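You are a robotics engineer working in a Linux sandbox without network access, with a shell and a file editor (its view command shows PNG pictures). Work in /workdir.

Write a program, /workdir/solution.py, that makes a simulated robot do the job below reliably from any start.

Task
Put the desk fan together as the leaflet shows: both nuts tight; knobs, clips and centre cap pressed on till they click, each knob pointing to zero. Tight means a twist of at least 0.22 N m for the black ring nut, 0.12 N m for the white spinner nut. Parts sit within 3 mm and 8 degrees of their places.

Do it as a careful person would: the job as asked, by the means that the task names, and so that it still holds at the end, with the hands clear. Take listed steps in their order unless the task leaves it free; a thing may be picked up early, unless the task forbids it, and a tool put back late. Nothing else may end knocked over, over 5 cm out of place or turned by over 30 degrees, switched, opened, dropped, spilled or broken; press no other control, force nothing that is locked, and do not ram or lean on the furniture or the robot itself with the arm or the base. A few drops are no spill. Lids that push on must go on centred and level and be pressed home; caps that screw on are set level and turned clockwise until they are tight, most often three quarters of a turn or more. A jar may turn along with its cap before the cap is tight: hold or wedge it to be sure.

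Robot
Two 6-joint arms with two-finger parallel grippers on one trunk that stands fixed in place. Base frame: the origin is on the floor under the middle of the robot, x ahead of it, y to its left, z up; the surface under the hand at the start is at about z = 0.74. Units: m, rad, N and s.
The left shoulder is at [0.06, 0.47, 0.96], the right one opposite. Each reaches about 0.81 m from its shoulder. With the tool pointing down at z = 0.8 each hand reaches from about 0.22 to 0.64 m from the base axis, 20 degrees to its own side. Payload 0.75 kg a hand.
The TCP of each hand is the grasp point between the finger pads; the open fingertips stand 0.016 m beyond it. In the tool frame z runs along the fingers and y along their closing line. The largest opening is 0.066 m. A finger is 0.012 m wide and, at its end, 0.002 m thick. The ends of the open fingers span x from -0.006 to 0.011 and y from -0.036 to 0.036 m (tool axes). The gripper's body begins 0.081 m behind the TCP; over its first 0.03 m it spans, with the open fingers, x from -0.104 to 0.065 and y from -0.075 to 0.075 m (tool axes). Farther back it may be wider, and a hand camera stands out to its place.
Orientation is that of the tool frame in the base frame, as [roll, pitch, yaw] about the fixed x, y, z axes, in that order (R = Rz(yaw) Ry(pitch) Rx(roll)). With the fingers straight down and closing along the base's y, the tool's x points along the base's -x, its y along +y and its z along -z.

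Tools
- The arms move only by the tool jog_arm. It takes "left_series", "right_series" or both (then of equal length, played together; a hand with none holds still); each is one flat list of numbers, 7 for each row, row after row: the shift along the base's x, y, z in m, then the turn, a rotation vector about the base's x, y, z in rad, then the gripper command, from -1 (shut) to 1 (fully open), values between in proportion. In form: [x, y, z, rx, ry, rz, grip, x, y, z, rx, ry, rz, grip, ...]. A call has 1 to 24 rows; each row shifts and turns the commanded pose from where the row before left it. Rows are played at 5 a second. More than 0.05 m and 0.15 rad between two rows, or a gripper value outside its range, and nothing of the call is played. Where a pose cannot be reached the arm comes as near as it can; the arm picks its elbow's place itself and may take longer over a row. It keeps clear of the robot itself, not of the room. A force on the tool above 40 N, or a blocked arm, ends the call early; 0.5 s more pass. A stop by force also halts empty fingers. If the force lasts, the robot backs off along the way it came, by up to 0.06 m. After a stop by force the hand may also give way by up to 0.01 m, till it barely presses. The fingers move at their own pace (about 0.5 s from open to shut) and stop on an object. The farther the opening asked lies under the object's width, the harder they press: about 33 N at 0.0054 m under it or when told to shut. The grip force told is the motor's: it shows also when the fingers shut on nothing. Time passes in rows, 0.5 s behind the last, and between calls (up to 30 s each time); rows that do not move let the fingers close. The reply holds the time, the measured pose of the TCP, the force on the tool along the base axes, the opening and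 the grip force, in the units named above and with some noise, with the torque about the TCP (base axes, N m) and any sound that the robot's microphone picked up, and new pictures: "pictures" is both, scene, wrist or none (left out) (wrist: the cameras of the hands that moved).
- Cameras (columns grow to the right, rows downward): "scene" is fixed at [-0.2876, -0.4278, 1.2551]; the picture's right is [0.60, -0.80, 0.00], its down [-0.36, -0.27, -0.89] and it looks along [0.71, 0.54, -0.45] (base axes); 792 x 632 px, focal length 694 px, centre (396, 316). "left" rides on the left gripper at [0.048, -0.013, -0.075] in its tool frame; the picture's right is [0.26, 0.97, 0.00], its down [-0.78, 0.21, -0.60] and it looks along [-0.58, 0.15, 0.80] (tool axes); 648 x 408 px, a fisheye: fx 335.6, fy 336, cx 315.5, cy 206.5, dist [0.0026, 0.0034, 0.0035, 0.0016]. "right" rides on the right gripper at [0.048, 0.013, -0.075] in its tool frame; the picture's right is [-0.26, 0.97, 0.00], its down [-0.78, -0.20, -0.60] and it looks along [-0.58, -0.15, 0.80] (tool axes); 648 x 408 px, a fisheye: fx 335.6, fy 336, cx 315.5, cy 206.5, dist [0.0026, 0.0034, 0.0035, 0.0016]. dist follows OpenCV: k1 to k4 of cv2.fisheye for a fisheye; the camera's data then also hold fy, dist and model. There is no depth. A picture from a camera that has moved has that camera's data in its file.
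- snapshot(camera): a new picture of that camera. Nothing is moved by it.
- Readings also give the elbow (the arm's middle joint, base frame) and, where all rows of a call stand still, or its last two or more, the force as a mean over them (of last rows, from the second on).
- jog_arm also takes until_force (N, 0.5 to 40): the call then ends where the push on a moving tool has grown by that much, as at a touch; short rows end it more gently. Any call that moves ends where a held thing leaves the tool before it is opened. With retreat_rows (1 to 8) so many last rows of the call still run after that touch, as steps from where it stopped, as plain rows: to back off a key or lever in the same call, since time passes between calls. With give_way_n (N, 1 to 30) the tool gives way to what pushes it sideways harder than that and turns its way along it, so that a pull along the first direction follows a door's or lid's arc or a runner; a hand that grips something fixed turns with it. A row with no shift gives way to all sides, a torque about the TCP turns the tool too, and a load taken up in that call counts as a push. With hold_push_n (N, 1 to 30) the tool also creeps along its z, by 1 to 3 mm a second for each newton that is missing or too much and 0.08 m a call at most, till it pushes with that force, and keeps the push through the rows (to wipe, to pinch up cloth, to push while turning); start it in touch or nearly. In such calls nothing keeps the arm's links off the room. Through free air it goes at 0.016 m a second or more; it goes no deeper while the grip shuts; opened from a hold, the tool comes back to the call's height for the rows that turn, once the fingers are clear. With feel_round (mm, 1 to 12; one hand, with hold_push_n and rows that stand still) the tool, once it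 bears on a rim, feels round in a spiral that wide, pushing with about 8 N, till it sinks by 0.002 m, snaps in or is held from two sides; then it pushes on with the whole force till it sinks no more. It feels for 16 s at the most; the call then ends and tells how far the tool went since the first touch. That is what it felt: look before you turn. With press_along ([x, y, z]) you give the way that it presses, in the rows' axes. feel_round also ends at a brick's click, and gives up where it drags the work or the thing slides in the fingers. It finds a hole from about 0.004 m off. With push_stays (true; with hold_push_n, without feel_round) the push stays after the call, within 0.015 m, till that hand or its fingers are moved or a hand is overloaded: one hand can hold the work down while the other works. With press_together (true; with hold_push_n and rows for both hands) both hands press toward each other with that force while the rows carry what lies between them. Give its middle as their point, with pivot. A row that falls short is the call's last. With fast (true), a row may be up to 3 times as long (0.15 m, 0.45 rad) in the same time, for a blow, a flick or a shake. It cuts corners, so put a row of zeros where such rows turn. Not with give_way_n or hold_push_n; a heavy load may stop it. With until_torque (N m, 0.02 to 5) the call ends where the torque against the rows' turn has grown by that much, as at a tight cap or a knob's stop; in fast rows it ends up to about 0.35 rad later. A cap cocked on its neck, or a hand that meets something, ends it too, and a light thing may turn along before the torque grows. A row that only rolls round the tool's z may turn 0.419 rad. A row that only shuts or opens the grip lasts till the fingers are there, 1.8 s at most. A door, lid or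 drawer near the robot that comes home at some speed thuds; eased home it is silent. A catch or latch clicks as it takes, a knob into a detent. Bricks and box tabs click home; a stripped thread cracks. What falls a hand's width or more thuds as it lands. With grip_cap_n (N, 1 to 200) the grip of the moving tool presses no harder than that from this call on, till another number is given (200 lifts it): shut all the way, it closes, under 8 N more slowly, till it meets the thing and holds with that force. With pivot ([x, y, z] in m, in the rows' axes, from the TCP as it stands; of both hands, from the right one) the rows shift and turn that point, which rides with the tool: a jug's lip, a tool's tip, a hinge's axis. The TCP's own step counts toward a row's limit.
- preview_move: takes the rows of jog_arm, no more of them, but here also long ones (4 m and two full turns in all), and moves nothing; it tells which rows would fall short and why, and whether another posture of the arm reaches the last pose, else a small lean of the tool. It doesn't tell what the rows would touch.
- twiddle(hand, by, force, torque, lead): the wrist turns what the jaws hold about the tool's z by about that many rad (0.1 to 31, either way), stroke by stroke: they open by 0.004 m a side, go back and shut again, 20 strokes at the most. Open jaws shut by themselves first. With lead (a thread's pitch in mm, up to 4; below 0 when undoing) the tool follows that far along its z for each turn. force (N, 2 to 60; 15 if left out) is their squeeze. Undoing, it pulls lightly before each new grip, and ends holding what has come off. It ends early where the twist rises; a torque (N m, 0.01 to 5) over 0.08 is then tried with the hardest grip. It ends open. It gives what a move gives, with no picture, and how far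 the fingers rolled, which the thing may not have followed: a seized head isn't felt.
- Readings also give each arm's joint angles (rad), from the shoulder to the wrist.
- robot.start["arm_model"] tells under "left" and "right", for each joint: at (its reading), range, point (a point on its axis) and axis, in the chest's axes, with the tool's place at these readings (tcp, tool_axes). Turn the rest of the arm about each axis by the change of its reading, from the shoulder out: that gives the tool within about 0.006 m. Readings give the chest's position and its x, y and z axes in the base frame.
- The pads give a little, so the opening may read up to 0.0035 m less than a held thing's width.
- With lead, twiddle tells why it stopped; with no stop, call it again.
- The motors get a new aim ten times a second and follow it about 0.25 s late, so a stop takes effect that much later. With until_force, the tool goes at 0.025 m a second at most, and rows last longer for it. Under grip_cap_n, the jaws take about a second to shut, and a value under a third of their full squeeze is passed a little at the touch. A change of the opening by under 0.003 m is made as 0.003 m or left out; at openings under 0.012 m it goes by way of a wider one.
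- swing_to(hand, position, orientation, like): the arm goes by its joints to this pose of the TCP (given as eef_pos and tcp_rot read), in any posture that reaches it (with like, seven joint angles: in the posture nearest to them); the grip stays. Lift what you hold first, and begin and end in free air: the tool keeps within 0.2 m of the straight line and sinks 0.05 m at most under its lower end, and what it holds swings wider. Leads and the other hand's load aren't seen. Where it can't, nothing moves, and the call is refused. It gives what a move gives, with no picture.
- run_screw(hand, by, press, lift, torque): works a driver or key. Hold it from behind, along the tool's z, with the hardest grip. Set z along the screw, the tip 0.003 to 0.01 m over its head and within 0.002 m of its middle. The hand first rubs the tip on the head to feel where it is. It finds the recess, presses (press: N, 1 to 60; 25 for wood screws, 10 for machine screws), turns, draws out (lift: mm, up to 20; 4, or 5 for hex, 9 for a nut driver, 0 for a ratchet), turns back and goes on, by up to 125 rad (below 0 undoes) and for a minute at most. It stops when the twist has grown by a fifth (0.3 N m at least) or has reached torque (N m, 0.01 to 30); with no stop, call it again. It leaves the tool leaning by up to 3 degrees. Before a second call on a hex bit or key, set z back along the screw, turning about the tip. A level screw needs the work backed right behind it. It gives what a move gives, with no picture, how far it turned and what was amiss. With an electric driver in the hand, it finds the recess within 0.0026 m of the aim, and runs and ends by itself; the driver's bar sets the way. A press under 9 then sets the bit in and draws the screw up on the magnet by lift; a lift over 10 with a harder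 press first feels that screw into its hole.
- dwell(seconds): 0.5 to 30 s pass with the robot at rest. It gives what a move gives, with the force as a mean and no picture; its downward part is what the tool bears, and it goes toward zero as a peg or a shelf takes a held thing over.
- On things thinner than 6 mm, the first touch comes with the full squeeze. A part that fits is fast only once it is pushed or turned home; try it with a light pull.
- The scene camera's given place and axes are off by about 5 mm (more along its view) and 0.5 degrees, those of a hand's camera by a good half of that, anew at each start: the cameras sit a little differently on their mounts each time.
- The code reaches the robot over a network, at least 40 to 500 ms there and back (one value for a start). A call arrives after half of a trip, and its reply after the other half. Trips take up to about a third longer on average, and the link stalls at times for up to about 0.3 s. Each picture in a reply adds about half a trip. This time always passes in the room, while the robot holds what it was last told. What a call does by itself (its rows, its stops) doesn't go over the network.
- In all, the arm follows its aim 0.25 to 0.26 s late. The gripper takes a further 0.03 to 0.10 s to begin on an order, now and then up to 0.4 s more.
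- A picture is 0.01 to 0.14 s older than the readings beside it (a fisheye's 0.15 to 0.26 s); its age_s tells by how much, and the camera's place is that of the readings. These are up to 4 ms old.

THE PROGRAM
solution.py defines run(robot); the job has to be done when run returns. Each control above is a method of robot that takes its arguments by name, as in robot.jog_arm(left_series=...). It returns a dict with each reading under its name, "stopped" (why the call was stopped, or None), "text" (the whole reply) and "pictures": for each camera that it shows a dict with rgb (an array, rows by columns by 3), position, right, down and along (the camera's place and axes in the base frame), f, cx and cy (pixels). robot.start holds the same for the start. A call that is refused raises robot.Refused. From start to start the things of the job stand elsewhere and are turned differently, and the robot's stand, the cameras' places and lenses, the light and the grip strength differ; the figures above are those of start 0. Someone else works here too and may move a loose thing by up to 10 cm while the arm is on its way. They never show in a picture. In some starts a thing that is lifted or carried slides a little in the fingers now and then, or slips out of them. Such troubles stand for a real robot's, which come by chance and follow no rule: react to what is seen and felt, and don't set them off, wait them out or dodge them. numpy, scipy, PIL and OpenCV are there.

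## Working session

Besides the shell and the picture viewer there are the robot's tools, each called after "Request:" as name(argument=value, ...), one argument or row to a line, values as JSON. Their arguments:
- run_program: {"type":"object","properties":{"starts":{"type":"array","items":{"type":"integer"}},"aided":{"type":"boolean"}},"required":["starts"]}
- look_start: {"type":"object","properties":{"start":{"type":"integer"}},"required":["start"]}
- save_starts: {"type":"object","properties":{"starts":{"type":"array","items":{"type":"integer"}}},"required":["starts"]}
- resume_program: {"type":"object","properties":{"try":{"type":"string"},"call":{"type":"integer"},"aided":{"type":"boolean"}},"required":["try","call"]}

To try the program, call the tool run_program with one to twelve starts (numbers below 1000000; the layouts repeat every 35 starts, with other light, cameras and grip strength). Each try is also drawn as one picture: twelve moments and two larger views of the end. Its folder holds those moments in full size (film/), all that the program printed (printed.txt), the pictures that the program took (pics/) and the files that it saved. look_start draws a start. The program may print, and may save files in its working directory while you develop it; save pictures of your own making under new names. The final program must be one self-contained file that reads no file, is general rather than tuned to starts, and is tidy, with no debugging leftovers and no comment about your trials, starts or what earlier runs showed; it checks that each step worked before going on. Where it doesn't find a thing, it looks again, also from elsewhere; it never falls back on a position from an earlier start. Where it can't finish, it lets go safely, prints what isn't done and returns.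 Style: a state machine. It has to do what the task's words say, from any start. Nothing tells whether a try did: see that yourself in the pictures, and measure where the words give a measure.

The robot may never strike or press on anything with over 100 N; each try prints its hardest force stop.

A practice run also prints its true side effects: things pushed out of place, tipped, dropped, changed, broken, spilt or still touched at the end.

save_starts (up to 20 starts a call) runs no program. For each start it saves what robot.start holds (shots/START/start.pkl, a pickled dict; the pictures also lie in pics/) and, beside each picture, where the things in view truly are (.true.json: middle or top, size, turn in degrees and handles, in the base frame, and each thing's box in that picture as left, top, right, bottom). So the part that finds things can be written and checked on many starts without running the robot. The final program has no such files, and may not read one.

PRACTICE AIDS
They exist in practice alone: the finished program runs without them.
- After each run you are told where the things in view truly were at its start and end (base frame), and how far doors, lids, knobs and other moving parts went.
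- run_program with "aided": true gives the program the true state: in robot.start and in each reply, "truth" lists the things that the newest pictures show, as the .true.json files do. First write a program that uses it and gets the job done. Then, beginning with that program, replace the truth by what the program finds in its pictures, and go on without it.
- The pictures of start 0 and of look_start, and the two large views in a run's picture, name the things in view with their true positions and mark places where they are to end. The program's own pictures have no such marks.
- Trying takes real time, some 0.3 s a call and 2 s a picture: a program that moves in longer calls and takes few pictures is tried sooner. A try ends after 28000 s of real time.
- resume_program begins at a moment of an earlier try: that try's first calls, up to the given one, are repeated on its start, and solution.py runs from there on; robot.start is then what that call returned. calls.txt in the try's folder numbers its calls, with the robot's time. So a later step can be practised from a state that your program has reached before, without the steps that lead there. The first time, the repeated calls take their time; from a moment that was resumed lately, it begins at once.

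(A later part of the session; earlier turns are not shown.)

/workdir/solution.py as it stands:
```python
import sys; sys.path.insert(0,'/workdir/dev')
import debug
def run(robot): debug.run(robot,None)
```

```bash
cd /workdir && cat src/c_view.py src/g_finding.py
```

```text
from b_shapes import *  # BUILD-DROP

# ----------------------------------------------------------------------------------------------
# Pictures, and the fitting of bodies to their edges.
# ----------------------------------------------------------------------------------------------


class View:
    """One picture with its lens.  Points are given in the camera's frame (right, down, along)."""

    def __init__(self, picture):
        self.smooth = cv2.GaussianBlur(np.asarray(picture["rgb"], np.uint16) * 256, (0, 0), 0.7)
        self.height, self.width = self.smooth.shape[:2]
        axes = np.c_[picture["right"], picture["down"], picture["along"]]
        self.pose = pose(picture["position"], Rotation.from_matrix(axes).as_matrix())
        self.fisheye = picture.get("model") == "fisheye"
        self.focal = np.array([picture["f"], picture.get("fy", picture["f"])], float)
        self.centre = np.array([picture["cx"], picture["cy"]], float) - (0 if self.fisheye else 0.5)
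        self.bend = np.r_[np.asarray(picture.get("dist", np.zeros(4)), float)[3::-1], 1]
        self.free = np.ones((self.height, self.width), bool)

    def project(self, points):
        points = np.asarray(points, float)
        if not self.fisheye:
            return points[..., :2] / np.maximum(points[..., 2:], 1e-6) * self.focal + self.centre
        aside = np.hypot(points[..., :1], points[..., 1:2]) + 1e-12
        angle = np.arctan2(aside, points[..., 2:])
        return points[..., :2] * (angle * np.polyval(self.bend, angle ** 2) / aside) * self.focal + self.centre

    def rays(self, pixels):
        flat = (np.asarray(pixels, float) - self.centre) / self.focal
        bent = np.hypot(flat[..., :1], flat[..., 1:]) + 1e-12
        angle = bent if self.fisheye else np.arctan(bent)
        for _ in range(5 if self.fisheye else 0):
            angle = bent / np.polyval(self.bend, angle ** 2)
        return np.concatenate([flat / bent * np.sin(angle), np.cos(angle)], axis=-1)

    def sees(self, pixels, border=3):
        """Which pixels lie in the picture and are not covered by the hand."""
        column, row = np.round(np.nan_to_num(pixels)).astype(int).T
        inside = (column >= border) & (column < self.width - border) & (row >= border) & (row < self.height - border)
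        return inside & self.free[np.clip(row, 0, self.height - 1), np.clip(column, 0, self.width - 1)]

    def colours(self, pixels):
        pixels = np.asarray(pixels, np.float32)
        grid = pixels.reshape(-1, 1, 2) if pixels.ndim < 3 else pixels.reshape(len(pixels), -1, 2)
        found = cv2.remap(self.smooth, grid, None, cv2.INTER_LINEAR, borderMode=cv2.BORDER_REPLICATE)
        return found.reshape(pixels.shape[:-1] + (3,)) / np.float32(256)


# For each look, the mix of log colours that falls where an edge is crossed from the inside.
FALLING = np.array([[0, 0, 0], [0.2, 0.3, 0.5], [-0.4, -0.4, -0.2], [-1, 0.5, 0.5], [1, 0, -1]], np.float32)


def edge_strength(inner, outer, looks):
    """How strongly the colours on the two sides speak of an edge with that look."""
    mean = (inner + outer).sum(-1) / 6
    strength = norm(inner - outer, axis=-1) / np.sqrt(mean + 12)
    fall = np.einsum("n...c,nc->n...", np.log((inner + 12) / (outer + 12)), FALLING[looks])
    plain = (looks == ANY).reshape((-1,) + (1,) * (fall.ndim - 1))
    return np.where(plain | (fall > 0), strength, 0)


class Outline:
    """The edges of a body as they should lie in a picture.  `blockers` are (body, pose) pairs."""

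    def __init__(self, view, body, where, blockers=()):
        points, tangents, outward, looks = body.edges(inverse(where)[:3, 3])
        points = apply(where, points)
        seen = view.sees(view.project(points))
        for other, other_where in blockers:
            back = inverse(other_where)
            seen[seen] = ~other.hides(apply(back, points[seen]), back[:3, 3], 1.0 * MM)
        self.points, self.looks = points[seen], looks[seen]
        self.pixels = view.project(self.points)
        self.slopes = np.stack([view.project(self.points + 1e-5 * axis) - self.pixels for axis in np.eye(3)], 2) / 1e-5
        tangents, outward = (np.einsum("nij,nj->ni", self.slopes, v[seen] @ where[:3, :3].T) for v in (tangents, outward))
        normals = tangents[:, ::-1] * [1, -1] / np.maximum(norm(tangents, axis=1), 1e-9)[:, None]
        self.normals = normals * np.where((normals * outward).sum(1) < 0, -1, 1)[:, None]

    def __len__(self):
        return len(self.points)

    def profiles(self, view, reach, step=0.5):
        """Offsets along the normals, in pixels, and the edge strength at each."""
        span = round(1 / step)
        offsets = np.arange(-round(reach / step) - span, round(reach / step) + span + 1) * step
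        colours = view.colours(self.pixels[:, None] + offsets[:, None] * self.normals[:, None])
        return offsets[span:-span], edge_strength(colours[:, :-2 * span], colours[:, 2 * span:], self.looks)

    def match(self, view, spread):
        """For each point, how far off the likeliest edge lies along its normal, and how sure that is."""
        offsets, strength = self.profiles(view, 2.5 * spread + 1)
        before, middle, after = strength[:, :-2], strength[:, 1:-1], strength[:, 2:]
        sure = np.where((middle > before) & (middle >= after), middle ** 2 / (middle ** 2 + 1.5), 0)
        best = np.argmax(sure * np.exp(-0.5 * (offsets[1:-1] / (1.5 * spread)) ** 2), axis=1)
        pick = np.arange(len(self)), best
        curve = np.minimum(before[pick] - 2 * middle[pick] + after[pick], -1e-6)
        shift = np.clip(0.5 * (before[pick] - after[pick]) / curve, -1, 1)
        return offsets[1:-1][best] + shift * (offsets[1] - offsets[0]), sure[pick]

    def jacobian(self, origin):
        """How the points move along their normals for a step of the body in the camera's frame."""
        by_shift = np.einsum("ni,nij->nj", self.normals, self.slopes)
        return np.c_[by_shift, np.cross(self.points - origin, by_shift)]


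class Fit:
    """A pose in the camera's frame, its covariance, and the share of the edges that bear it out."""

    def __init__(self, where, covariance=None, support=0.0, count=0):
        self.where, self.covariance, self.support, self.count = where, covariance, support, count


def spread_of(shift, twist, axes=None):
    """Covariance of a pose from standard deviations along the given axes."""
    frame = np.kron(np.eye(2), np.eye(3) if axes is None else axes)
    return frame @ np.diag(np.r_[np.resize(shift, 3), np.resize(twist, 3)] ** 2) @ frame.T


def fit_edges(view, body, where, expected, covariance, blockers=(), spreads=(4, 3, 2, 1.5, 1, 0.8, 0.8)):
    """Draw the body's pose onto the picture's edges, held by what is expected of it."""
    prior = np.linalg.inv(covariance)
    fit = Fit(where, covariance)
    for spread in spreads:
        outline = Outline(view, body, where, blockers)
        if len(outline) < 8:
            return Fit(where, covariance)
        offsets, sure = outline.match(view, spread)
        jacobian = outline.jacobian(where[:3, 3])
        wanted = difference(expected, where)
        step = np.zeros(6)
        for _ in range(4):
            misses = offsets - jacobian @ step
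            weights = sure / (1 + (misses / spread) ** 2) ** 2 / max(spread, 1.0) ** 2
            information = jacobian.T @ (jacobian * weights[:, None]) + prior
            step = np.linalg.solve(information, jacobian.T @ (weights * offsets) + prior @ wanted)
        where = nudged(where, step)
        support = float(np.mean(sure * np.exp(-0.5 * (offsets - jacobian @ step) ** 2)))
        fit = Fit(where, np.linalg.inv(information), support, len(outline))
    return fit


def slide(view, body, where, reach, blockers=()):
    """Search the picture round a pose for the best match of the body's outline, by turning the
    camera.  Returns the score and the pose."""
    outline = Outline(view, body, where, blockers)
    if len(outline) < 8:
        return 0.0, where
    chosen = np.unique(np.linspace(0, len(outline) - 1, 160).astype(int))
    stride = max(1.5, reach / 12)
    line = np.arange(-math.ceil(reach / stride), math.ceil(reach / stride) + 1) * stride
    shifts = np.stack(np.meshgrid(line, line), -1).reshape(-1, 2)
    pixels = outline.pixels[chosen, None] + shifts
    across = outline.normals[chosen, None] * (0.6 + 0.6 * stride)
    strength = edge_strength(view.colours(pixels - across), view.colours(pixels + across), outline.looks[chosen])
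    scores = (strength ** 2 / (strength ** 2 + 6)).mean(0)
    best = np.argmax(scores)
    middle = outline.pixels.mean(0)
    swing = turn_between(view.rays(middle), view.rays(middle + shifts[best]))
    return float(scores[best]), pose(rotation=swing) @ where


def sight(view, body, guesses, shift, twist, reach=0.0, blockers=(), tries=3):
    """The best fit near any of the guessed poses, all in the base frame.  Shift and twist say how
    far it may be from its guess, and the reach how far round each guess the picture is searched."""
    back = inverse(view.pose)
    blockers = [(other, back @ where) for other, where in blockers]
    covariance = spread_of(shift, twist, back[:3, :3])
    starts = [(0.0, back @ guess, back @ guess) for guess in guesses]
    if reach:
        pixels = reach * view.focal[0] / norm(starts[0][1][:3, 3])
        starts = [(*slide(view, body, guess, pixels, blockers), guess) for _, _, guess in starts]
        starts = sorted(starts, key=lambda start: -start[0])[:tries]
    fits = [fit_edges(view, body, start, guess, covariance, blockers) for _, start, guess in starts]
    best = max(fits, key=lambda fit: fit.support)
    best.pose = view.pose @ best.where
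    return best
from f_arm import *  # BUILD-DROP

# ----------------------------------------------------------------------------------------------
# Finding things.  Pictures are laid flat onto a map of the table; a part's colour and size tell
# where it may be, and its edges tell how it lies.
# ----------------------------------------------------------------------------------------------

TABLE_Z, BOARD_Z = 0.74, 0.748
BOARD_HALF = np.array([0.175, 0.39])
CELL = 2 * MM
MAP = np.stack(np.meshgrid(np.arange(0.16, 0.76, CELL), np.arange(-0.68, 0.68, CELL), indexing="ij"), -1)


def overhead(view, z):
    """The picture's log colours on the map at this height; not a number where it shows nothing."""
    points = lifted(MAP.reshape(-1, 2), z)
    pixels = view.project(apply(inverse(view.pose), points))
    offsets = view.pose[:3, 3] - points
    seen = view.sees(pixels) & (offsets[:, 2] > (0.5 if view.fisheye else 0.2) * norm(offsets, axis=1))
    logs = np.log(view.colours(pixels.reshape(MAP.shape)) + 12)
    logs[~seen.reshape(MAP.shape[:2])] = np.nan
    return logs


def standing_out(logs, kind):
    """For each cell, in how many directions a small part's tint is stronger inside its outline than outside."""
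    tint = cv2.GaussianBlur(logs @ kind.tint[0], (0, 0), 0.6)
    total, known = np.zeros((2, *tint.shape), np.float32)
    for angle in np.arange(16) * math.pi / 8:
        inner, outer = (np.roll(tint, np.round(along(angle)[:2] * radius / CELL).astype(int), (0, 1))
                        for radius in (0.65 * kind.radius, 1.1 * kind.radius + 6 * MM))
        contrast = np.tanh((inner - outer) / np.float32(0.35))
        shown = np.isfinite(contrast)
        total += np.where(shown, contrast, 0)
        known += shown
    enough = known >= 11
    return enough * cv2.dilate(enough * total / np.maximum(known, 14), np.ones((3, 3), np.uint8)), enough


def tinted(logs, kind, inset):
    """For each cell, how far its colour departs from the board's toward a large part's tint."""
    known = np.isfinite(logs[..., 0])
    sample = logs[known & (inset > 20 * MM)]
    if len(sample) < 1500:
        return np.zeros((2, *known.shape))
    excess = (np.nan_to_num(logs - np.median(sample, 0)) @ kind.tint.T).min(-1)
    if kind is WHITE_GUARD:
        excess = cv2.morphologyEx(np.clip(excess, -0.3, 1), cv2.MORPH_TOPHAT, np.ones((4, 4), np.uint8)) * (excess > 0.2)
    return np.array([np.clip(excess - 0.1, 0, 1) * ((inset > 0) | (kind.tint is not BRIGHT)), known])


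def likelihoods(views, kinds, board):
    """For each kind, a map of how well the pictures agree that such a part lies there."""
    sums = {kind: np.zeros((2, *MAP.shape[:2]), np.float32) for kind in kinds}
    inset, near = board.inset(MAP), board.near(MAP)
    for view in views:
        low, high = overhead(view, BOARD_Z + 7 * MM), overhead(view, BOARD_Z + 22 * MM)
        for kind in sums:
            sums[kind] += standing_out(low, kind) if kind.small else tinted(high, kind, inset) * near
    return {kind: cv2.GaussianBlur(total / (seen + 0.4), (0, 0), 1.5 if kind.small else 0.4 * kind.radius / CELL)
            for kind, (total, seen) in sums.items()}


def peaks(scores, apart, count):
    """The best places of a map with their scores, at least so far apart."""
    scores = scores * (scores == cv2.dilate(scores, np.ones((5, 5), np.uint8)))
    for _ in range(count):
        best = np.unravel_index(np.argmax(scores), scores.shape)
        if scores[best] <= 0:
            return
        yield MAP[best], float(scores[best])
        scores = np.where(norm(MAP - MAP[best], axis=-1) < apart, 0, scores)


class Board:
    """The grey board that the parts lie on or next to."""

    def __init__(self, views):
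        slopes = []
        for view in views:
            blue = cv2.GaussianBlur(overhead(view, BOARD_Z) @ np.float32([-1, 0, 1]), (0, 0), 1)
            slopes.append(np.clip(np.gradient(blue), -0.05, 0.05))
        slopes = (np.nansum(slopes, 0) / (np.isfinite(slopes).sum(0) + 1)).astype(np.float32)
        middle = (np.array(MAP.shape[:2]) - 1) / 2
        half = np.round(BOARD_HALF / CELL).astype(int)
        options = []
        for yaw in np.arange(-10, 10.1, 0.5) * DEG:
            spin = rot_z(yaw)[:2, :2]
            warp = np.c_[spin.T, middle[::-1] - spin.T @ middle[::-1]]
            score = 0
            for axis in (0, 1):
                slope = cv2.warpAffine(slopes[axis], warp, MAP.shape[1::-1], flags=cv2.INTER_LINEAR | cv2.WARP_INVERSE_MAP)
                line = cv2.blur(slope, (2 * half[1], 1) if axis == 0 else (1, 2 * half[0]), borderType=cv2.BORDER_CONSTANT)
                score = score + np.roll(line, half[axis], axis) - np.roll(line, -half[axis], axis)
            best = np.unravel_index(np.argmax(score), score.shape)
            options.append((score[best], yaw, MAP[0, 0] + (middle + spin @ (best - middle)) * CELL))
        _, yaw, centre = max(options, key=lambda option: option[0])
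        self.pose = pose([*centre, BOARD_Z], rot_z(yaw))

    def local(self, points):
        return (np.asarray(points)[..., :2] - self.pose[:2, 3]) @ self.pose[:2, :2]

    def inset(self, points):
        """How far inside the board's edge these points lie."""
        return (BOARD_HALF - np.abs(self.local(points))).min(-1)

    def near(self, points):
        """Which points lie on the board or beside it, short of the leaflet behind."""
        return (self.inset(points) > -0.16) & (np.abs(self.local(points)[..., 0] + 0.015) < BOARD_HALF[0] + 0.055)

    def ground(self, points):
        return np.where(self.inset(points) > -3 * MM, BOARD_Z, TABLE_Z)

    def outward(self, point):
        """The heading of the nearest edge."""
        local = self.local(point)
        axis = np.argmin(BOARD_HALF - np.abs(local))
        return heading(self.pose[:2, axis] * np.sign(local[axis]))


def lying(kind, place, rotation, ground):
    """The pose of a part, turned so, whose middle is over the place and whose foot is at that height."""
    where = pose([*place, 0] - rotation[:, 2] * kind.height / 2, rotation)
    return raised(where, ground - apply(where, kind.skin)[:, 2].min())


def ways_to_lie(kind, place, board):
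    """Groups of poses in which such a part may rest at the place, each with how far it may tilt
    from them and how likely it is."""
    spins = [rot_z(yaw * DEG) for yaw in range(0, 1 if kind.small else kind.period, 15)]
    inset = board.inset(place)
    grounds = [z for z, near in ((BOARD_Z, inset > -10 * MM), (TABLE_Z, inset < 10 * MM - 0.8 * kind.radius)) if near]
    groups = [([lying(kind, place, spin, z) for spin in spins], 0.5 * DEG, 1.0) for z in grounds]
    if -kind.radius - 10 * MM < inset < 10 * MM:
        out = board.outward(place)
        least = math.asin(min((BOARD_Z - TABLE_Z) / (2 * kind.radius), 1))
        tips = [rot_z(out) @ rot_y(tilt) for tilt in least * np.array([1.1, 1.5, 1.9]) if tilt < 50 * DEG]
        groups.append(([lying(kind, place, tip @ spin, TABLE_Z) for tip in tips for spin in spins], 4 * DEG, 0.93))
    if kind.small:
        sides = [rot_z(yaw * DEG) @ rot_y(90 * DEG) for yaw in range(0, 180, 20)]
        groups.append(([lying(kind, place, side, board.ground(place)) for side in sides], 1 * DEG, 0.85))
    return groups


def spun(where, kind, step):
    """The pose turned about its own axis through all that the kind's symmetry leaves open."""
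    return [where @ round_about(yaw) for yaw in range(0, kind.period or 1, step)]


def pointed(view, where):
    """A knob's pose, turned so that its y runs along the light mark on its top."""
    turns = spun(where, SPEED_KNOB, 5)
    mark = np.linspace((0, 3, 16), (0, 9.5, 16), 6) * MM
    pixels = np.array([view.project(apply(inverse(view.pose) @ turned, mark)) for turned in turns])
    light = view.colours(pixels)[..., 1] * view.sees(pixels.reshape(-1, 2)).reshape(pixels.shape[:2])
    return turns[np.argmax(light.mean(1))]


def pin_down(view, kind, guesses, shift, twist, reach=0.0, blockers=()):
    """Like sight, and with a second search for the turn about the axis where small marks alone show it."""
    fit = sight(view, kind.body, guesses, shift, twist, reach, blockers)
    if kind in KNOBS:
        return sight(view, kind.body, [pointed(view, fit.pose)], shift, twist, 0.0, blockers)
    if kind.small or not reach:
        return fit
    again = sight(view, kind.body, spun(fit.pose, kind, kind.period // 18), shift, twist, 5 * MM, blockers)
    return max(fit, again, key=lambda fit: fit.support)


def end_for_end(views, kind, where):
    """The pose, turned over if the end that shows best says so: the blind hole is in the underside."""
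    ends = [(sense * unit(apply(inverse(where), view.pose[:3, 3]) - z * UP)[2], sense, z, view)
            for view in views for z, sense in ((kind.height - 0.8 * MM, 1), (0.0, -1))]
    facing, sense, z, view = max(ends, key=lambda end: end[0])
    if kind not in (*KNOBS, SPINNER_NUT, CLIP, CAP) or facing < 0.35:
        return where
    seen = sight(view, kind.body, [where], 4 * MM, 1 * DEG, 7 * MM)
    rings = [lifted(rounded_outline(*[share * kind.radius] * 3, 12)[0], z) for share in (0.12, 0.65)]
    centre, around = (view.colours(view.project(apply(seen.where, ring))).mean(1) + 5 for ring in rings)
    hollow = np.median(centre) < 0.76 * np.quantile(around, 0.3)
    return where @ pose(kind.height * UP, DOWN) if seen.support > 0.45 and hollow == (sense > 0) else where


def examine(views, kind, place, board, reach, blockers=()):
    """How such a part lies near the place, as these pictures show it."""
    options = []
    for guesses, tilt, odds in ways_to_lie(kind, place, board):
        fits = [pin_down(view, kind, guesses, (reach, reach, 1 * MM), (tilt, tilt, 10 * DEG), reach, blockers) for view in views]
        best = max(fits, key=lambda fit: fit.support)
        apart = np.mean([min(norm(Thing(kind, fit.pose).middle - Thing(kind, best.pose).middle), 8 * MM) for fit in fits])
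        options.append((np.mean([fit.support for fit in fits]) * odds - apart / (25 * MM), best))
    return max(options, key=lambda option: option[0])[1]


def best_views(views, kind, place):
    """The pictures that show most of such a part at the place, the nearest and fullest first."""
    points = kind.skin[::7] + [*place, BOARD_Z]
    shares = {view: view.sees(view.project(apply(inverse(view.pose), points))).mean() for view in views}
    return sorted((view for view in views if shares[view] > (0.95 if kind.small else 0.5)),
                  key=lambda view: norm(view.pose[:3, 3] - points.mean(0)) / shares[view])


def find_things(views, kinds, board, known=()):
    """The parts of these kinds that the pictures show besides those that are known.  Larger ones
    are sought first, since a piece of one may look like a smaller one."""
    things, maps = [], likelihoods(views, kinds, board)
    find_things.options = []  # DEBUG
    for kind in sorted(maps, key=lambda kind: -kind.radius):
        others = [*known, *things]
        blockers = [(thing.kind.body, thing.pose) for thing in others if not thing.kind.small]
        options = []
        for place, score in peaks(maps[kind] * board.near(MAP), min(2 * kind.radius, 50 * MM), 20):
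            if score < 0.3 * kind.small or sum(support > 0.75 for support, _ in options) >= kinds.count(kind):
                break
            showing = best_views(views, kind, place)[:3]
            if showing and not any(thing.covers(place) for thing in others):
                fit = examine(showing, kind, place, board, 7 * MM if kind.small else 30 * MM, blockers)
                options.append((fit.support * (0.5 + 0.6 * score if kind.small else 1), Thing(kind, fit.pose)))
                find_things.options.append((options[-1][1], fit.support, score))  # DEBUG
        options.sort(key=lambda option: -option[0])
        things += [thing for support, thing in options[:kinds.count(kind)] if support > 0.55]
    return things


def level_at(x, y, yaw):
    return pose([x, y, BOARD_Z], rot_z(yaw))


def find_landmarks(views, board):
    """The stand and the guards on the board, from cameras that may be some degrees off."""
    marks = []
    find_landmarks.log = []  # DEBUG
    for kind, scores in likelihoods(views, (STAND, *GUARDS), board).items():
        for place, _ in peaks(scores, 70 * MM, 5):
            fits = [pin_down(view, kind, spun(level_at(*place, 0), kind, 15), 20 * MM, (3 * DEG, 3 * DEG, 10 * DEG), 55 * MM)
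                    for view in best_views(views, kind, place)[:3]]
            best = max(fits, key=lambda fit: fit.support, default=Fit(None))
            find_landmarks.log.append((kind.name[:5], [round(f.support, 2) for f in fits]))  # DEBUG
            if best.support > 0.56:
                marks.append(Thing(kind, level_at(*best.pose[:2, 3], yaw_of(best.pose))))
                break
    return marks


class Gauge:
    """Finds each arm's joint offsets from how large parts that stand on the board show in its pictures."""

    def __init__(self, arms):
        self.arms, self.sightings = arms, []
        self.places = np.zeros((0, 3))

    def misses(self, x, sightings):
        errors, places = dict(zip(self.arms, x[:18].reshape(2, 9))), x[18:].reshape(-1, 3)
        rows = [(errors[arm] - USUAL_ERRORS) / np.repeat([0.04, 2 * MM, 4 * MM], [6, 2, 1]) for arm in self.arms]
        rows.append((places - self.places).ravel())
        for arm, joints, number, where, weight in sightings:
            camera = arm.tool_at(joints, errors[arm]) @ arm.mount
            miss = weight @ difference(inverse(camera) @ level_at(*places[number]), where)
            rows.append(miss / (1 + miss @ miss / 40) ** 0.25)
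        return np.concatenate(rows)

    def add(self, marks, views, doubt):
        """Take these pictures of the marks into account.  The marks may lie off by the doubt."""
        first = len(self.places)
        self.places = np.r_[self.places, [[*mark.pose[:2, 3], yaw_of(mark.pose)] for mark in marks]]
        for reach in (doubt, 8 * MM):
            twist, sightings = reach / 0.5, list(self.sightings)
            for number, mark in enumerate(marks, first):
                for view in best_views(views, mark.kind, mark.pose[:2, 3]):
                    guesses = [mark.pose @ pose(rotation=rot_z(yaw)) for yaw in (0, -twist, twist)]
                    fit = sight(view, mark.kind.body, guesses, reach / 2, twist, reach)
                    if fit.support > 0.55 and fit.count > 150:
                        weight = np.linalg.cholesky(np.linalg.inv(fit.covariance + spread_of(0.3 * MM, 0.002))).T
                        sightings.append((view.arm, view.joints, number, fit.where, weight))
            x = np.r_[self.arms[0].errors, self.arms[1].errors, self.places.ravel()]
            x = least_squares(self.misses, x, x_scale=0.01, args=(sightings,), max_nfev=15).x
            self.arms[0].errors, self.arms[1].errors = x[:18].reshape(2, 9)
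            self.places = x[18:].reshape(-1, 3)
            for mark, place in zip(marks, self.places[first:]):
                mark.pose = level_at(*place)
            for view in views:
                view.arm.locate(view)
        self.sightings = sightings

    @property
    def sure(self):
        return all(sum(sighting[0] is arm for sighting in self.sightings) >= 3 for arm in self.arms)
```

```bash
cd /workdir && cat dev/debug.py dev/sumup.py dev/ed.py dev/build.py; ls dev; ls runs | tail -20; df -h /workdir | tail -1
```

```text
"""dev wrapper: records, logs against the truth, saves snapshots"""
import sys,os,pickle,time,json,io,glob
sys.path.insert(0,'/workdir/dev')
os.environ.setdefault('OPENBLAS_NUM_THREADS','1')
import built
from built import *
np.set_printoptions(precision=1,suppress=True,linewidth=250)
U=np.array([1e3]*3+[57.3]*3)
NM={'stand':('desk fan stand',(0,-22,72)),'white guard':('small white guard',(0,0,24.5)),'teal guard':('small teal guard',(0,0,22)),'propeller':('small orange propeller',(5.5,1.5,10)),
 'spacer':('hub spacer',(0,0,4.2)),'speed knob':('black speed knob',(0,0,8)),'timer knob':('red timer knob',(0,0,8)),'ring nut':('black ring nut',(0,0,5)),'spinner nut':('white spinner nut',(0,0,7.3)),'clip':('rim clip',(0,0,6.3)),'centre cap':('centre cap',(0,0,7))}
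KINDS={k.name:k for k in ORDER+(STAND,)}
def extra(r):
    skip=('time_s','left_','right_','chest','stops so','left joints','right joints')
    return ' | '.join(l for l in r['text'].split('\n') if not l.startswith(skip) and 'picture' not in l)[:200]
class Rec:
    def __init__(s,robot,n=0):
        s.robot=robot; s.start=robot.start; s.Refused=robot.Refused; s.n=n; s.f=open('rec.pkl','wb'); s.T={}; s.keep('start',{},robot.start)
    def keep(s,name,kw,r):
        for k,(n,c) in NM.items():
            t=[t for t in r.get('truth',[]) if t['name']==n]
            if t: s.T[k]=t
        d=dict(r); d['pictures']={c:{k:v for k,v in p.items() if k!='rgb'} for c,p in (r.get('pictures') or {}).items()}
        pickle.dump((s.n,name,kw,d),s.f); s.f.flush()
    def __getattr__(s,name):
        def call(**kw):
            r=getattr(s.robot,name)(**kw); s.n+=1; s.keep(name,kw,r)
            e=extra(r)
            if 'heard' in e or r.get('stopped'): print(f'[{s.n}] !!',e[:130])
            return r
        return call
class Saver(pickle.Pickler):
    def persistent_id(s,o):
        if isinstance(o,Kind): return o.name
        if isinstance(o,(Rec,Replay)): return 'robot'
        if isinstance(o,dict) and 'left_eef_pos' in o: return 'latest'
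def restore(path,robot,latest):
    u=pickle.Unpickler(open(path,'rb')); u.persistent_load=lambda i: robot if i=='robot' else latest if i=='latest' else KINDS[i]
    return u.load()
def true_pose(t,k):
    R=rot_z(t['yaw']*DEG); return pose(np.array(t['centre'])-R@np.array(NM[k][1])*MM,R)
class Debug(Job):
    OV='ov'
    def truth(s):
        T=s.link.robot.T
        if not s.plan or s.kind.name not in T or 'stand' not in T: return ''
        k=s.kind.name; ref=s.arm.tool[:3,3]; t=min(T[k],key=lambda t:norm(np.array(t['centre'])-ref))
        if s.plan.mounts and (s.offered or norm(np.array(t['centre'])-s.plan.goal[:3,3])<.09 and s.held is not None):
            S=true_pose(T['stand'][0],'stand')
            if s.fan.has(WHITE_GUARD) and s.kind in (TEAL_GUARD,CLIP) and 'white guard' in T:
                S[:3,:3]=rot_z(yaw_of(S)+wrap(T['white guard'][0]['yaw']*DEG-yaw_of(S),math.pi/2))
            d=difference(true_pose(t,k),S@s.plan.seat)*U
            return f"TRUE-seat {d[:3]} yaw {wrap(d[5],s.kind.period) if s.kind.period else 0:.0f} tilt {t['tilt']}"
        return f"TRUE {np.array(t['centre'])*1e3} yaw {t['yaw']} tilt {t['tilt']}"
    def note(s,label,*values,look=False):
        a=s.arm; r=s.link.latest
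        if look and s.link.robot.T and AIDED_LOOKS: s.link.call('snapshot',camera=a.name)
        print(f"[{s.link.robot.n}]  ",label,*values,f"F={a.reading('contact_force')} gap={a.gap*1e3:.1f}",s.truth() if look else '',flush=True)
    def seen(s,label,view,body,fit,guess,blockers):
        n=s.link.robot.n; p=fit.pose
        rel=f"at {p[:3,3]*1e3} yaw {yaw_of(p)/DEG:.0f} tilt {tilt_of(p)/DEG:.0f}" if label=='loose' else ''
        if label=='fan' and s.held is not None and s.plan.mounts: rel=f"part-seat {difference(s.arm.tool@s.held,p@s.plan.seat)*U}"
        print(f"[{n}]   {label} sup {fit.support:.2f}/{fit.count} d {difference(p,guess)*U}",rel,s.truth() if label!='held' and rel or label=='on fan' else '',flush=True)
        if getattr(view,'canvas',None) is None: view.canvas=cv2.resize((view.smooth[:,:,::-1]>>8).astype(np.uint8),None,fx=2,fy=2,interpolation=cv2.INTER_CUBIC)
        back=inverse(view.pose); o=Outline(view,body,fit.where,[(b,back@w) for b,w in blockers])
        for x,y in o.pixels: cv2.circle(view.canvas,(int(round((2*x+.5)*8)),int(round((2*y+.5)*8))),8,(0,255,0) if label=='fan' else (0,0,255),-1,cv2.LINE_AA,3)
        os.makedirs(s.OV,exist_ok=True); cv2.imwrite(f'{s.OV}/{n:04d}.jpg',view.canvas,[cv2.IMWRITE_JPEG_QUALITY,80])
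    def enter(s,state):
        n=s.link.robot.n
        if state.__name__ not in('screw','regrip','seat','let_go','carry'): print(f"[{n}] == {state.__name__} t={s.link.latest['time_s']:.0f} cpu={time.process_time():.0f}",flush=True)
        if isinstance(s.link.robot,Rec):
            os.makedirs('snap',exist_ok=True); Saver(open(f'snap/{n:04d}_{state.__name__}.pkl','wb')).dump((s,state.__name__,s.link.robot.T))
    def surveyed(s):
        print('   stand',s.fan.pose[:2,3]*1e3,round(yaw_of(s.fan.pose)/DEG),'things',*[f"{t.kind.name[:3]}{tuple(int(x) for x in t.middle[:2]*1e3)}{'/%d'%(tilt_of(t.pose)/DEG) if not t.upright else ''}".replace(' ','') for t in s.room.things],len(s.room.things)+len(s.fan.parts),flush=True)
    def planned(s):
        p=s.plan; T=p.grasp
        print(f"   PLAN {s.kind.name} {p.arm.name} at {p.thing.middle[:2]*1e3} lean {math.asin(np.clip(T[2,0],-1,1))/-DEG:.0f} cost {p.cost:.1f}",'MOUNT '+str(p.seat[:2,3]*1e3) if p.mounts else f'SHOVE {p.goal[-1][:2,3]*1e3} {yaw_of(p.goal[-1])/DEG:.0f}' if s.kind is STAND else f'FERRY {p.goal[:2,3]*1e3}',flush=True)
AIDED_LOOKS=False
class Tee:
    def __init__(s): s.f=open('log.txt','w'); s.o=sys.stdout
    def write(s,t):
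        s.f.write(t); s.f.flush()
        if t.startswith(('Setback','Not done','The fan is')): s.o.write(t[:110]+'\n')
    def flush(s): s.o.flush()
def run(robot,snap=None):
    sys.stdout=Tee()
    if snap:
        rec=Rec(robot,int(os.path.basename(snap)[:4])); job,state,rec.T=restore(snap,rec,robot.start); job.run(getattr(job,state))
    else:
        job=Debug(Rec(robot)); job.run(job.begin)
Job.lost=False; Job.snug=0; Job.shunned=[]; Thing.views=[]; Room.shunned=[]
def resumed(robot,snap):
    rec=Rec(robot,int(os.path.basename(snap)[:4])); job,state,rec.T=restore(snap,rec,robot.start); return job
class Replay:
    class Refused(Exception): pass
    class End(BaseException): pass
    def __init__(s,run,n,until):
        s.run=run; s.R={}; s.n=n; s.until=until; s.T={}
        with open(run+'/rec.pkl','rb') as f:
            while True:
                try: e=pickle.load(f); s.R[e[0]]=e
                except Exception: break
        s.first=min(s.R)
        calls=[k for k in sorted(s.R) if k>s.first and s.R[k][3]['pictures']]
        names=sorted({int(f.split('_')[0]) for f in os.listdir(run+'/pics') if f.endswith('.png')})
        s.pic=dict(zip(calls,names[len(names)-len(calls):])); s.pic[s.first]=0
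    def reply(s,n):
        d=dict(s.R[n][3])
        for c,p in d['pictures'].items():
            f=f'{s.run}/pics/{s.pic[n]:03d}_{c}.png'
            if os.path.exists(f): p['rgb']=cv2.imread(f)[:,:,::-1]
        for k,(nm,c) in NM.items():
            t=[t for t in d.get('truth',[]) if t['name']==nm]
            if t: s.T[k]=t
        return d
    def latest(s): return next(s.R[n][3] for n in range(s.n,-1,-1) if n in s.R and 'left_eef_pos' in s.R[n][3])
    def __getattr__(s,name):
        def call(**kw):
            s.n+=1
            if s.n>s.until or s.n not in s.R: raise Replay.End('end')
            if s.R[s.n][1]!=name or s.R[s.n][2].get('pictures')!=kw.get('pictures'): raise Replay.End(f'diverged at {s.n}: {name} vs {s.R[s.n][1]}')
            return s.reply(s.n)
        return call
def snapshot(run,n):
    f=[f for f in sorted(glob.glob(run+'/snap/*.pkl'),key=lambda f:(os.path.basename(f)[:4],os.path.getmtime(f))) if int(os.path.basename(f)[:4])<=n][-1]
    r=Replay(run,int(os.path.basename(f)[:4]),10**9); job,state,r.T=restore(f,r,r.latest()); job.OV='/workdir/view/ov'
    return job,state,r
if __name__=='__main__':
    import debug
    job,state,r=debug.snapshot(sys.argv[1],int(sys.argv[2])); r.until=int(sys.argv[3])
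    try: job.run(getattr(job,state))
    except debug.Replay.End as e: print(e)
import sys,glob,re,os
for d in sorted(glob.glob('/workdir/runs/%s_*'%sys.argv[1]),key=lambda d:int(d.split('start')[1])):
    if not os.path.exists(d+'/log.txt'): continue
    L=open(d+'/log.txt').read().split('\n'); out=[]; n=0; probes=0; t=''
    for l in L:
        m=re.match(r'\[(\d+)\]',l)
        if m: n=int(m.group(1))
        if '== ' in l: t=l.split('t=')[1]
        if ' probed ' in l: probes+=1
        if 'PLAN' in l:
            if probes>1: out[-1]+=f'x{probes}'
            probes=0; w=l.split(); k=w[1][:3]
            out.append(k.upper() if 'MOUNT' in l else k)
        if '== tap' in l: out.append('tap')
        if l.startswith('Setback'): out.append(f"<{n}:{l.split(chr(39))[1]}:{l.split(': ',1)[1][:44]}>")
        if l.startswith(('Not done','The fan')): out.append(l[:30])
    print(os.path.basename(d)[4:],f'(L{int(d.split("start")[1])%35})',' '.join(out),f'n={n} t={t}')
def sub(path, old, new):
    path='/workdir/'+path
    t=open(path).read(); assert t.count(old)==1, (path, old, t.count(old)); open(path,'w').write(t.replace(old,new))
def between(path, a, b, new):
    path='/workdir/'+path
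    t=open(path).read(); i=t.index(a); j=t.index(b,i); open(path,'w').write(t[:i]+new+t[j:])
"""build.py dev|final"""
import sys,glob,re
def text(debug):
    out=[]
    for f in sorted(glob.glob('/workdir/src/[a-z]_*.py')):
        lines=[l for l in open(f).read().split('\n') if not l.endswith('# BUILD-DROP') and (debug or not l.endswith('# DEBUG'))]
        out.append('\n'.join(lines).strip('\n'))
    return open('/workdir/src/header.txt').read()+'\n\n\n'.join(out)+'\n'
if sys.argv[1]=='final': open('/workdir/solution.py','w').write(text(False))
else:
    t=text(True); open('/workdir/dev/built.py','w').write(t)
    if sys.argv[1]!='lib': open('/workdir/solution.py','w').write("import sys; sys.path.insert(0,'/workdir/dev')\nimport debug\ndef run(robot): debug.run(robot,%r)\n"%(sys.argv[2] if len(sys.argv)>2 else None))
__pycache__
ba0.py
ba1.py
ba2.py
base.py
build.py
built.py
cam.py
crops.py
data.py
debug.py
ed.py
g_finger.py
g_finger0.py
g_parts.py
g_prop.py
g_prop2.py
g_small.py
g_small0.py
g_stand.py
g_stand2.py
g_stand3.py
geo.py
id1.py
id2.py
kin.py
lay.py
off.py
off2.py
plot.py
probes.py
show.py
stiff.py
sumup.py
sv.py
t_body.py
t_cal.py
t_creep.py
t_crop.py
t_find.py
t_hole.py
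t_joint.py
t_lash.py
t_map.py
t_nut.py
t_plan.py
t_rep.py
t_scene.py
t_settle.py
t_sup.py
t_txt.py
t_why.py
t_wrench.py
t_yaw.py
trace.py
x_body.py
x_creep.py
x_stir.py
xp.py
zoom.py
039_start104
039_start105
039_start106
039_start107
040_start101
040_start104
041_start101
041_start104
042_start101
042_start104
043_start101
044_start101
045_start100
045_start101
045_start102
045_start103
045_start104
045_start105
045_start106
045_start107
/dev/vda        252G   12G   70G  15% /
```

```bash
cd /workdir && python dev/sumup.py 045 | cut -c1-1100; awk '/^\[5[3-9][0-9]\]|^\[6[0-9][0-9]\]|Setback/' runs/045_start106/log.txt | cut -c1-190 | head -70
```

```text
start100 (L30) spe sta sta SPE TIM <153:approach:the timer knob is not where it was> TIMx3 WHI rin RIN SPAx3 PRO SPI TEA CLI <680:inspect:the clip is not in its place>x2 CLI cli CLI <789:seat:the clip does not go down>x9 cli cli cli cli <881:take:the hand does not get down to the clip> cli <897:approach:the clip is not where it was> <927:choose:there is no way to get the clip to its place> cli cli cli cli <971:take:stopped in row 4 (left hand): the force on t> cli <976:approach:the clip is not where it was> cli <1006:approach:the clip is not where it was> cli CLI <1041:approach:the clip is not where it was> cli <1071:approach:the clip is not where it was> cli <1104:approach:the clip is not where it was> Not done: clip, clip, centre c n=1104 t=3276 cpu=430
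start101 (L31) spe tim sta sta SPE TIMx2 WHI RIN SPA <369:approach:the spacer is not where it was> SPA PRO spi SPI TEA CLI <629:inspect:the clip is not in its place> CLI tap <694:tap:stopped in row 3 (right hand): the force on > tap <710:tap:stopped in row 5 (right hand): the force on > CLI <752:take:the clip does not show between the fingers> <758:insert:the clip does not show between the fingers> <764:insert:the clip does not show between the fingers> <770:insert:the clip does not show between the fingers> <774:offer:the clip does not show between the fingers> <801:insert:the clip does not show between the fingers> Not done: clip, clip, clip, cl n=801 t=1792 cpu=165
start102 (L32) cli sta spe SPE TIM tap WHI RINx2 spa SPA PRO spi <406:approach:the spinner nut is not where it was> SPI TEAx2 CLI CLI CLI CLIx2 CEN tap The fan is put together. n=746 t=1656 cpu=127
start103 (L33) cen cen spi cli sta sta sta SPE tap TIM WHIx2 RIN <285:seat:the ring nut does not go down>x3 SPA PRO SPI TEA CLI CLI tap CLI tap <683:choose:there is no way to get the clip to its place> <708:choose:there is no way to get the clip to its place> <731:choose:there is no way to get the clip to its place> <754:choose:there is no way to get the clip to its place> CLI cli <781:approach:the clip is not where it was> <809:choose:there is no way to get the clip to its place> <837:choose:there is no way to get the clip to its place> <865:choose:there is no way to get the clip to its place> <893:choose:there is no way to get the clip to its place> Not done: clip, centre cap n=893 t=2172 cpu=268
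start104 (L34) cen spe cli sta SPE TIMx2 WHI RIN SPA PRO SPIx2 TEA CLI <582:inspect:the clip is not in its place> CLI tap <643:tap:stopped in row 4 (left hand): the force on t> tap <657:tap:the clip does not click> CLI CLI <703:offer:the fan does not show where it should stand> <707:offer:the fan does not show where it should stand> <711:offer:the fan does not show where it should stand> <715:offer:the fan does not show where it should stand> <719:offer:the fan does not show where it should stand> <723:offer:the fan does not show where it should stand> Not done: clip, clip, clip, cl n=731 t=1645 cpu=162
start105 (L0) <23:survey:not all parts are in sight> <47:survey:not all parts are in sight> spe tim cli sta sta SPE tap TIM WHI RIN SPA PRO <462:inspect:the propeller is not in its place> PRO <492:approach:the propeller is not where it was> <523:choose:there is no way to get the propeller to its > <554:choose:there is no way to get the propeller to its > <585:choose:there is no way to get the propeller to its > <616:choose:there is no way to get the propeller to its > <647:choose:there is no way to get the propeller to its > <678:choose:there is no way to get the propeller to its > <709:choose:there is no way to get the propeller to its > Not done: propeller, spinner n n=709 t=2201 cpu=507
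start106 (L1) spe cli cli sta sta SPE tap TIM WHI RIN SPA PRO spi SPIx2 TEA CLI CLI <580:insert:the clip does not show between the fingers> <618:insert:stopped in row 9 (right hand): the force on > <645:insert:the clip does not show between the fingers> tapx9 cli <680:approach:the clip is not where it was> cli CLI cli CLI CEN <797:offer:the fan does not show where it should stand> <850:insert:stopped in row 20 (right hand): the force on> <854:put_down:stopped in row 15 (right hand): the force on> <858:put_down:stopped in row 7 (right hand): the force on > <862:put_down:stopped in row 7 (right hand): the force on > <866:put_down:stopped in row 7 (right hand): the force on > <870:put_down:stopped in row 7 (right hand): the force on > <874:put_down:stopped in row 7 (right hand): the force on > <878:put_down:stopped in row 7 (right hand): the force on > Not done: centre cap n=885 t=1977 cpu=199
start107 (L2) tim spa cli cli sta sta SPE <156:approach:the speed knob is not where it was> SPE TIM WHI RIN SPA PRO SPI TEA CLI <563:inspect:the clip is not in its place>x2 CLI CLIx3 CLI <685:inspect:the clip is not in its place> CLI <715:approach:the clip is not where it was> CLI cli <766:choose:there is no way to get the clip to its place> <797:choose:there is no way to get the clip to its place> CLI cli <833:approach:the clip is not where it was> cli <864:choose:there is no way to get the clip to its place> <895:choose:there is no way to get the clip to its place> cli cli cli <932:approach:the clip is not where it was> cli <963:choose:there is no way to get the clip to its place> Not done: clip, clip, centre c n=963 t=2690 cpu=500
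[536]   shut [ 3.7  0.3 20.6] F=[-0.8 -1.   0.6] gap=11.9 
[537]   held sup 0.95/25 d [ 0.8  0.  -0.7 -0.2 -0.1  0. ]  
[537] == offer t=1219 cpu=111
[538]   held sup 0.86/25 d [ 0.  0.  0. -0. -0. -0.]  
[538]   fan sup 0.71/103 d [ 1.8  0.7 -0.1 -0.  -0.1 -0.5] part-seat [-3.1  0.5 21.9  0.2 -0.1  0.9] TRUE-seat [-3.9 -0.3 22.7] yaw 0 tilt 1
[538] == insert t=1224 cpu=111
[540]   held sup 0.73/25 d [ 0.1  0.2 -0.5  0.1 -0.1 -0. ]  
[540]   fan sup 0.75/93 d [ 0.7  1.3  0.1  0.5 -0.2  0. ] part-seat [ 0.3  0.2 15.3 -0.3  0.1 -0. ] TRUE-seat [-0.9 -0.3 15.7] yaw 0 tilt 1
[540]   aimed [ 0.3  0.3  7.5 -5.1  1.7 -0.5] F=[0.7 0.8 2.5] gap=11.9 TRUE-seat [-0.9 -0.3 15.7] yaw 0 tilt 1
[541]   probed 0.6 F=[0.6 1.3 3.2] gap=11.9 TRUE-seat [ 0.1 -0.3  2.7] yaw 0 tilt 1
[542]   held sup 0.82/25 d [-0.2 -0.2  0.6 -0.   0.2  0. ]  
[542]   fan sup 0.69/50 d [ 0.1  0.2 -0.1  0.  -0.   0.2] part-seat [-0.1  0.3  3.2 -0.3  0.2 -0.3] TRUE-seat [ 0.1 -0.3  2.7] yaw 0 tilt 1
[543]   seated -0.3 F=[-0.4 -0.1  5.9] gap=11.9 TRUE-seat [ 0.1 -0.3  0.7] yaw 0 tilt 1
[543] == press t=1229 cpu=111
[544]   bear 4 F=[-0.3 -0.5  9.5] gap=11.9 
[545]   bear 8 F=[-0.5 -1.  13.4] gap=11.9 
[546] !! heard: snap
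[546]   bear 12 F=[-0.1  0.6 16.1] gap=11.9 
[548] == inspect t=1236 cpu=111
[549]   fan sup 0.68/108 d [-0.4 -0.2 -0.5 -0.1  0.1  0. ]  
[549]   on fan sup 0.79/41 d [-0.4  0.   0.3 -0.5 -0.7 -0. ]  TRUE-seat [-0.9 -0.3 -0.3] yaw 0 tilt 0
[549] == choose t=1237 cpu=111
[549] == approach t=1237 cpu=113
[550]   loose sup 0.96/62 d [-0.5  1.7 -2.   0.1 -0.2  0. ] at [ 596.6 -166.5  745.8] yaw 0 tilt 0 TRUE [ 591. -177.  754.] yaw 172.0 tilt 0
[551]   loose sup 0.95/62 d [-1.  -0.2  1.2 -0.2 -0.  -0. ] at [ 595.6 -166.7  747. ] yaw -0 tilt 0 TRUE [ 591. -177.  754.] yaw 172.0 tilt 0
[551] == take t=1247 cpu=113
[556]   shut [ 4.6 -0.5 19.1] F=[3.3 1.7 0.6] gap=11.9 
[557]   held sup 0.96/27 d [-0.3 -0.5 -0.2  0.1 -0.1  0. ]  
[557] == offer t=1257 cpu=113
[559]   held sup 0.60/27 d [ 0.3 -0.4  0.6 -0.   0.  -0. ]  
[559]   fan sup 0.76/93 d [-1.2 -2.   0.7  0.  -0.2 -0.4] part-seat [ 2.2  1.7 20.5 -0.3 -0.1  0.2] TRUE-seat [ 2.7  0.2 21.7] yaw 0 tilt 1
[559] == insert t=1264 cpu=113
[561]   held sup 0.56/27 d [ 0.2 -0.   0.2  0.   0.   0. ]  
[561]   fan sup 0.73/82 d [-0.6  0.4 -0.4  0.1  0.1  0.1] part-seat [ 1.   0.1 16.4 -0.  -0.  -0.1] TRUE-seat [ 0.7 -0.8 16.7] yaw 0 tilt 1
[565]   aimed [-0.5  0.1  4.1  1.4  6.1 -1.4] F=[3.7 3.4 0. ] gap=11.9 TRUE-seat [-0.3 -0.8 12.7] yaw 0 tilt 0
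[566]   probed -1.3 F=[5.9 4.4 8.3] gap=11.9 TRUE-seat [-1.3 -0.8  0.7] yaw 0 tilt 0
[567]   held sup 0.32/39 d [ 3.6 -3.6 -1.5  0.2  0.3 -0. ]  
[567]   fan sup 0.74/40 d [-0.5  0.3 -0.1  0.2 -0.   0.2] part-seat [ 3.3 -3.1 -0.8  0.2  0.7 -0.2] TRUE-seat [-1.3  0.2  0.7] yaw 0 tilt 0
[568]   held sup 0.62/27 d [-2.9  2.5  2.9 -0.1  0.3  0. ]  
[568]   fan sup 0.74/79 d [ 0.   0.3  0.1 -0.   0.1 -0.1] part-seat [-0.7 -1.3 13.6  0.2  0.9 -0.2] TRUE-seat [-1.3  0.2 11.7] yaw 0 tilt 0
[569]   held sup 0.64/27 d [-0.1  0.  -0.1 -0.  -0.  -0. ]  
[569]   fan sup 0.78/79 d [ 0.   0.1 -0.2  0.1 -0.  -0.1] part-seat [-0.7 -1.2 13.7  0.1  0.9 -0.2] TRUE-seat [-1.3  0.2 12.7] yaw 0 tilt 0
[570]   aimed [-0.4 -0.3  6.9  7.9 13.2  1.7] F=[-8.4 -7.3 -2.6] gap=11.9 TRUE-seat [-1.3  1.2 13.7] yaw 0 tilt 1
[571]   probed 0.4 F=[3.7 2.8 9. ] gap=11.9 TRUE-seat [-1.3  1.2  0.7] yaw 0 tilt 1
[572]   held sup 0.37/39 d [ 3.5 -3.4 -1.7  1.  -0.4 -0. ]  
[572]   fan sup 0.71/38 d [-0.2 -0.2 -0.   0.  -0.1  0.1] part-seat [ 4.  -3.6  0.5  1.5  0.2 -0.2] TRUE-seat [-1.3  1.2  0.7] yaw 0 tilt 1
[573]   held sup 0.64/26 d [-2.9  2.2  3.4 -0.2  0.2  0. ]  
[573]   fan sup 0.75/78 d [ 0.2  0.3 -0.1 -0.   0.2 -0. ] part-seat [ 0.5 -1.7 14.6  1.4  0.5  0.1] TRUE-seat [-1.3  0.2 11.7] yaw 0 tilt 1
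[575]   held sup 0.57/26 d [ 0.3 -0.1  0.3 -0.   0.   0. ]  
[575]   fan sup 0.74/75 d [-0.   0.   0.1  0.   0.  -0.1] part-seat [-0.1 -0.8 13.   0.1  0.1  0. ] TRUE-seat [-2.3  1.2  9.7] yaw 0 tilt 1
[576]   aimed [ 0.1 -0.4  5.8  3.3  0.6 -0.6] F=[ 3.1  3.1 -1.1] gap=11.9 TRUE-seat [-2.3  2.2  9.7] yaw 0 tilt 1
[577]   probed 9.6 F=[ 6.1  3.5 17. ] gap=11.9 TRUE-seat [-1.3  4.2  7.7] yaw 0 tilt 1
[578] !! the right tool went since the first touch: [-0.0006, -0.0049, -0.0074] | stopped in row 2 (right hand): it sank and bears again, o
[578]   felt F=[1.4 1.  3.5] gap=11.9 TRUE-seat [-0.4  1.8  0.7] yaw 0 tilt 4
[579]   held sup 0.48/34 d [-5.3  2.5  3.4  0.7 -1.7 -0.1]  
[579]   fan sup 0.61/60 d [-0.  -0.1 -0.8  0.1  0.  -0.8] part-seat [-4.1  0.3  8.3  1.8 -1.3  0.2] TRUE-seat [-0.4  1.8  0.7] yaw 0 tilt 4
[580]   held sup 0.23/37 d [-0.3 -0.   0.3  0.1 -0.1 -0. ]  
Setback in step 'insert': the clip does not show between the fingers
[580] == recover t=1299 cpu=115
[583]   held sup 0.70/27 d [ 5.5 -2.6 -2.9 -0.2  1.5  0. ]  
[583] == offer t=1303 cpu=115
[585]   held sup 0.91/27 d [ 2.1 -1.8 -3.7  0.5  0.2  0. ]  
[585]   fan sup 0.80/19 d [ 0.8 -1.5  1.3  0.  -0.1 -0.3] part-seat [-0.4  0.6 13.   0.7  0.2  0.6] TRUE-seat [-1.4  1.8 12.7] yaw 0 tilt 6
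[585] == insert t=1311 cpu=115
[586]   held sup 0.90/27 d [ 0.1 -0.1 -0.1 -0.   0.   0. ]  
[586]   fan sup 0.84/19 d [-0.1 -0.1  0.4 -0.  -0.   0.1] part-seat [-0.3  0.3 12.5  0.7  0.3  0.5] TRUE-seat [-1.4  1.8 12.7] yaw 0 tilt 6
[586]   aimed [-0.3  0.4  4.7 11.5  4.6  9.1] F=[1.3 1.9 4.3] gap=11.9 TRUE-seat [-1.4  1.8 12.7] yaw 0 tilt 6
[587]   probed 5.7 F=[ 3.   4.9 14.7] gap=11.9 TRUE-seat [-0.4  1.8  8.7] yaw 0 tilt 5
[588]   held sup 0.86/27 d [-0.  -0.   0.1 -0.   0.   0. ]  
[588]   fan sup 0.79/8 d [ 0.7  0.2  0.1 -0.   0.   0.1] part-seat [ 0.   0.5  7.6  0.9 -0.3  0.6] TRUE-seat [-1.4  1.8  8.7] yaw 0 tilt 5
```

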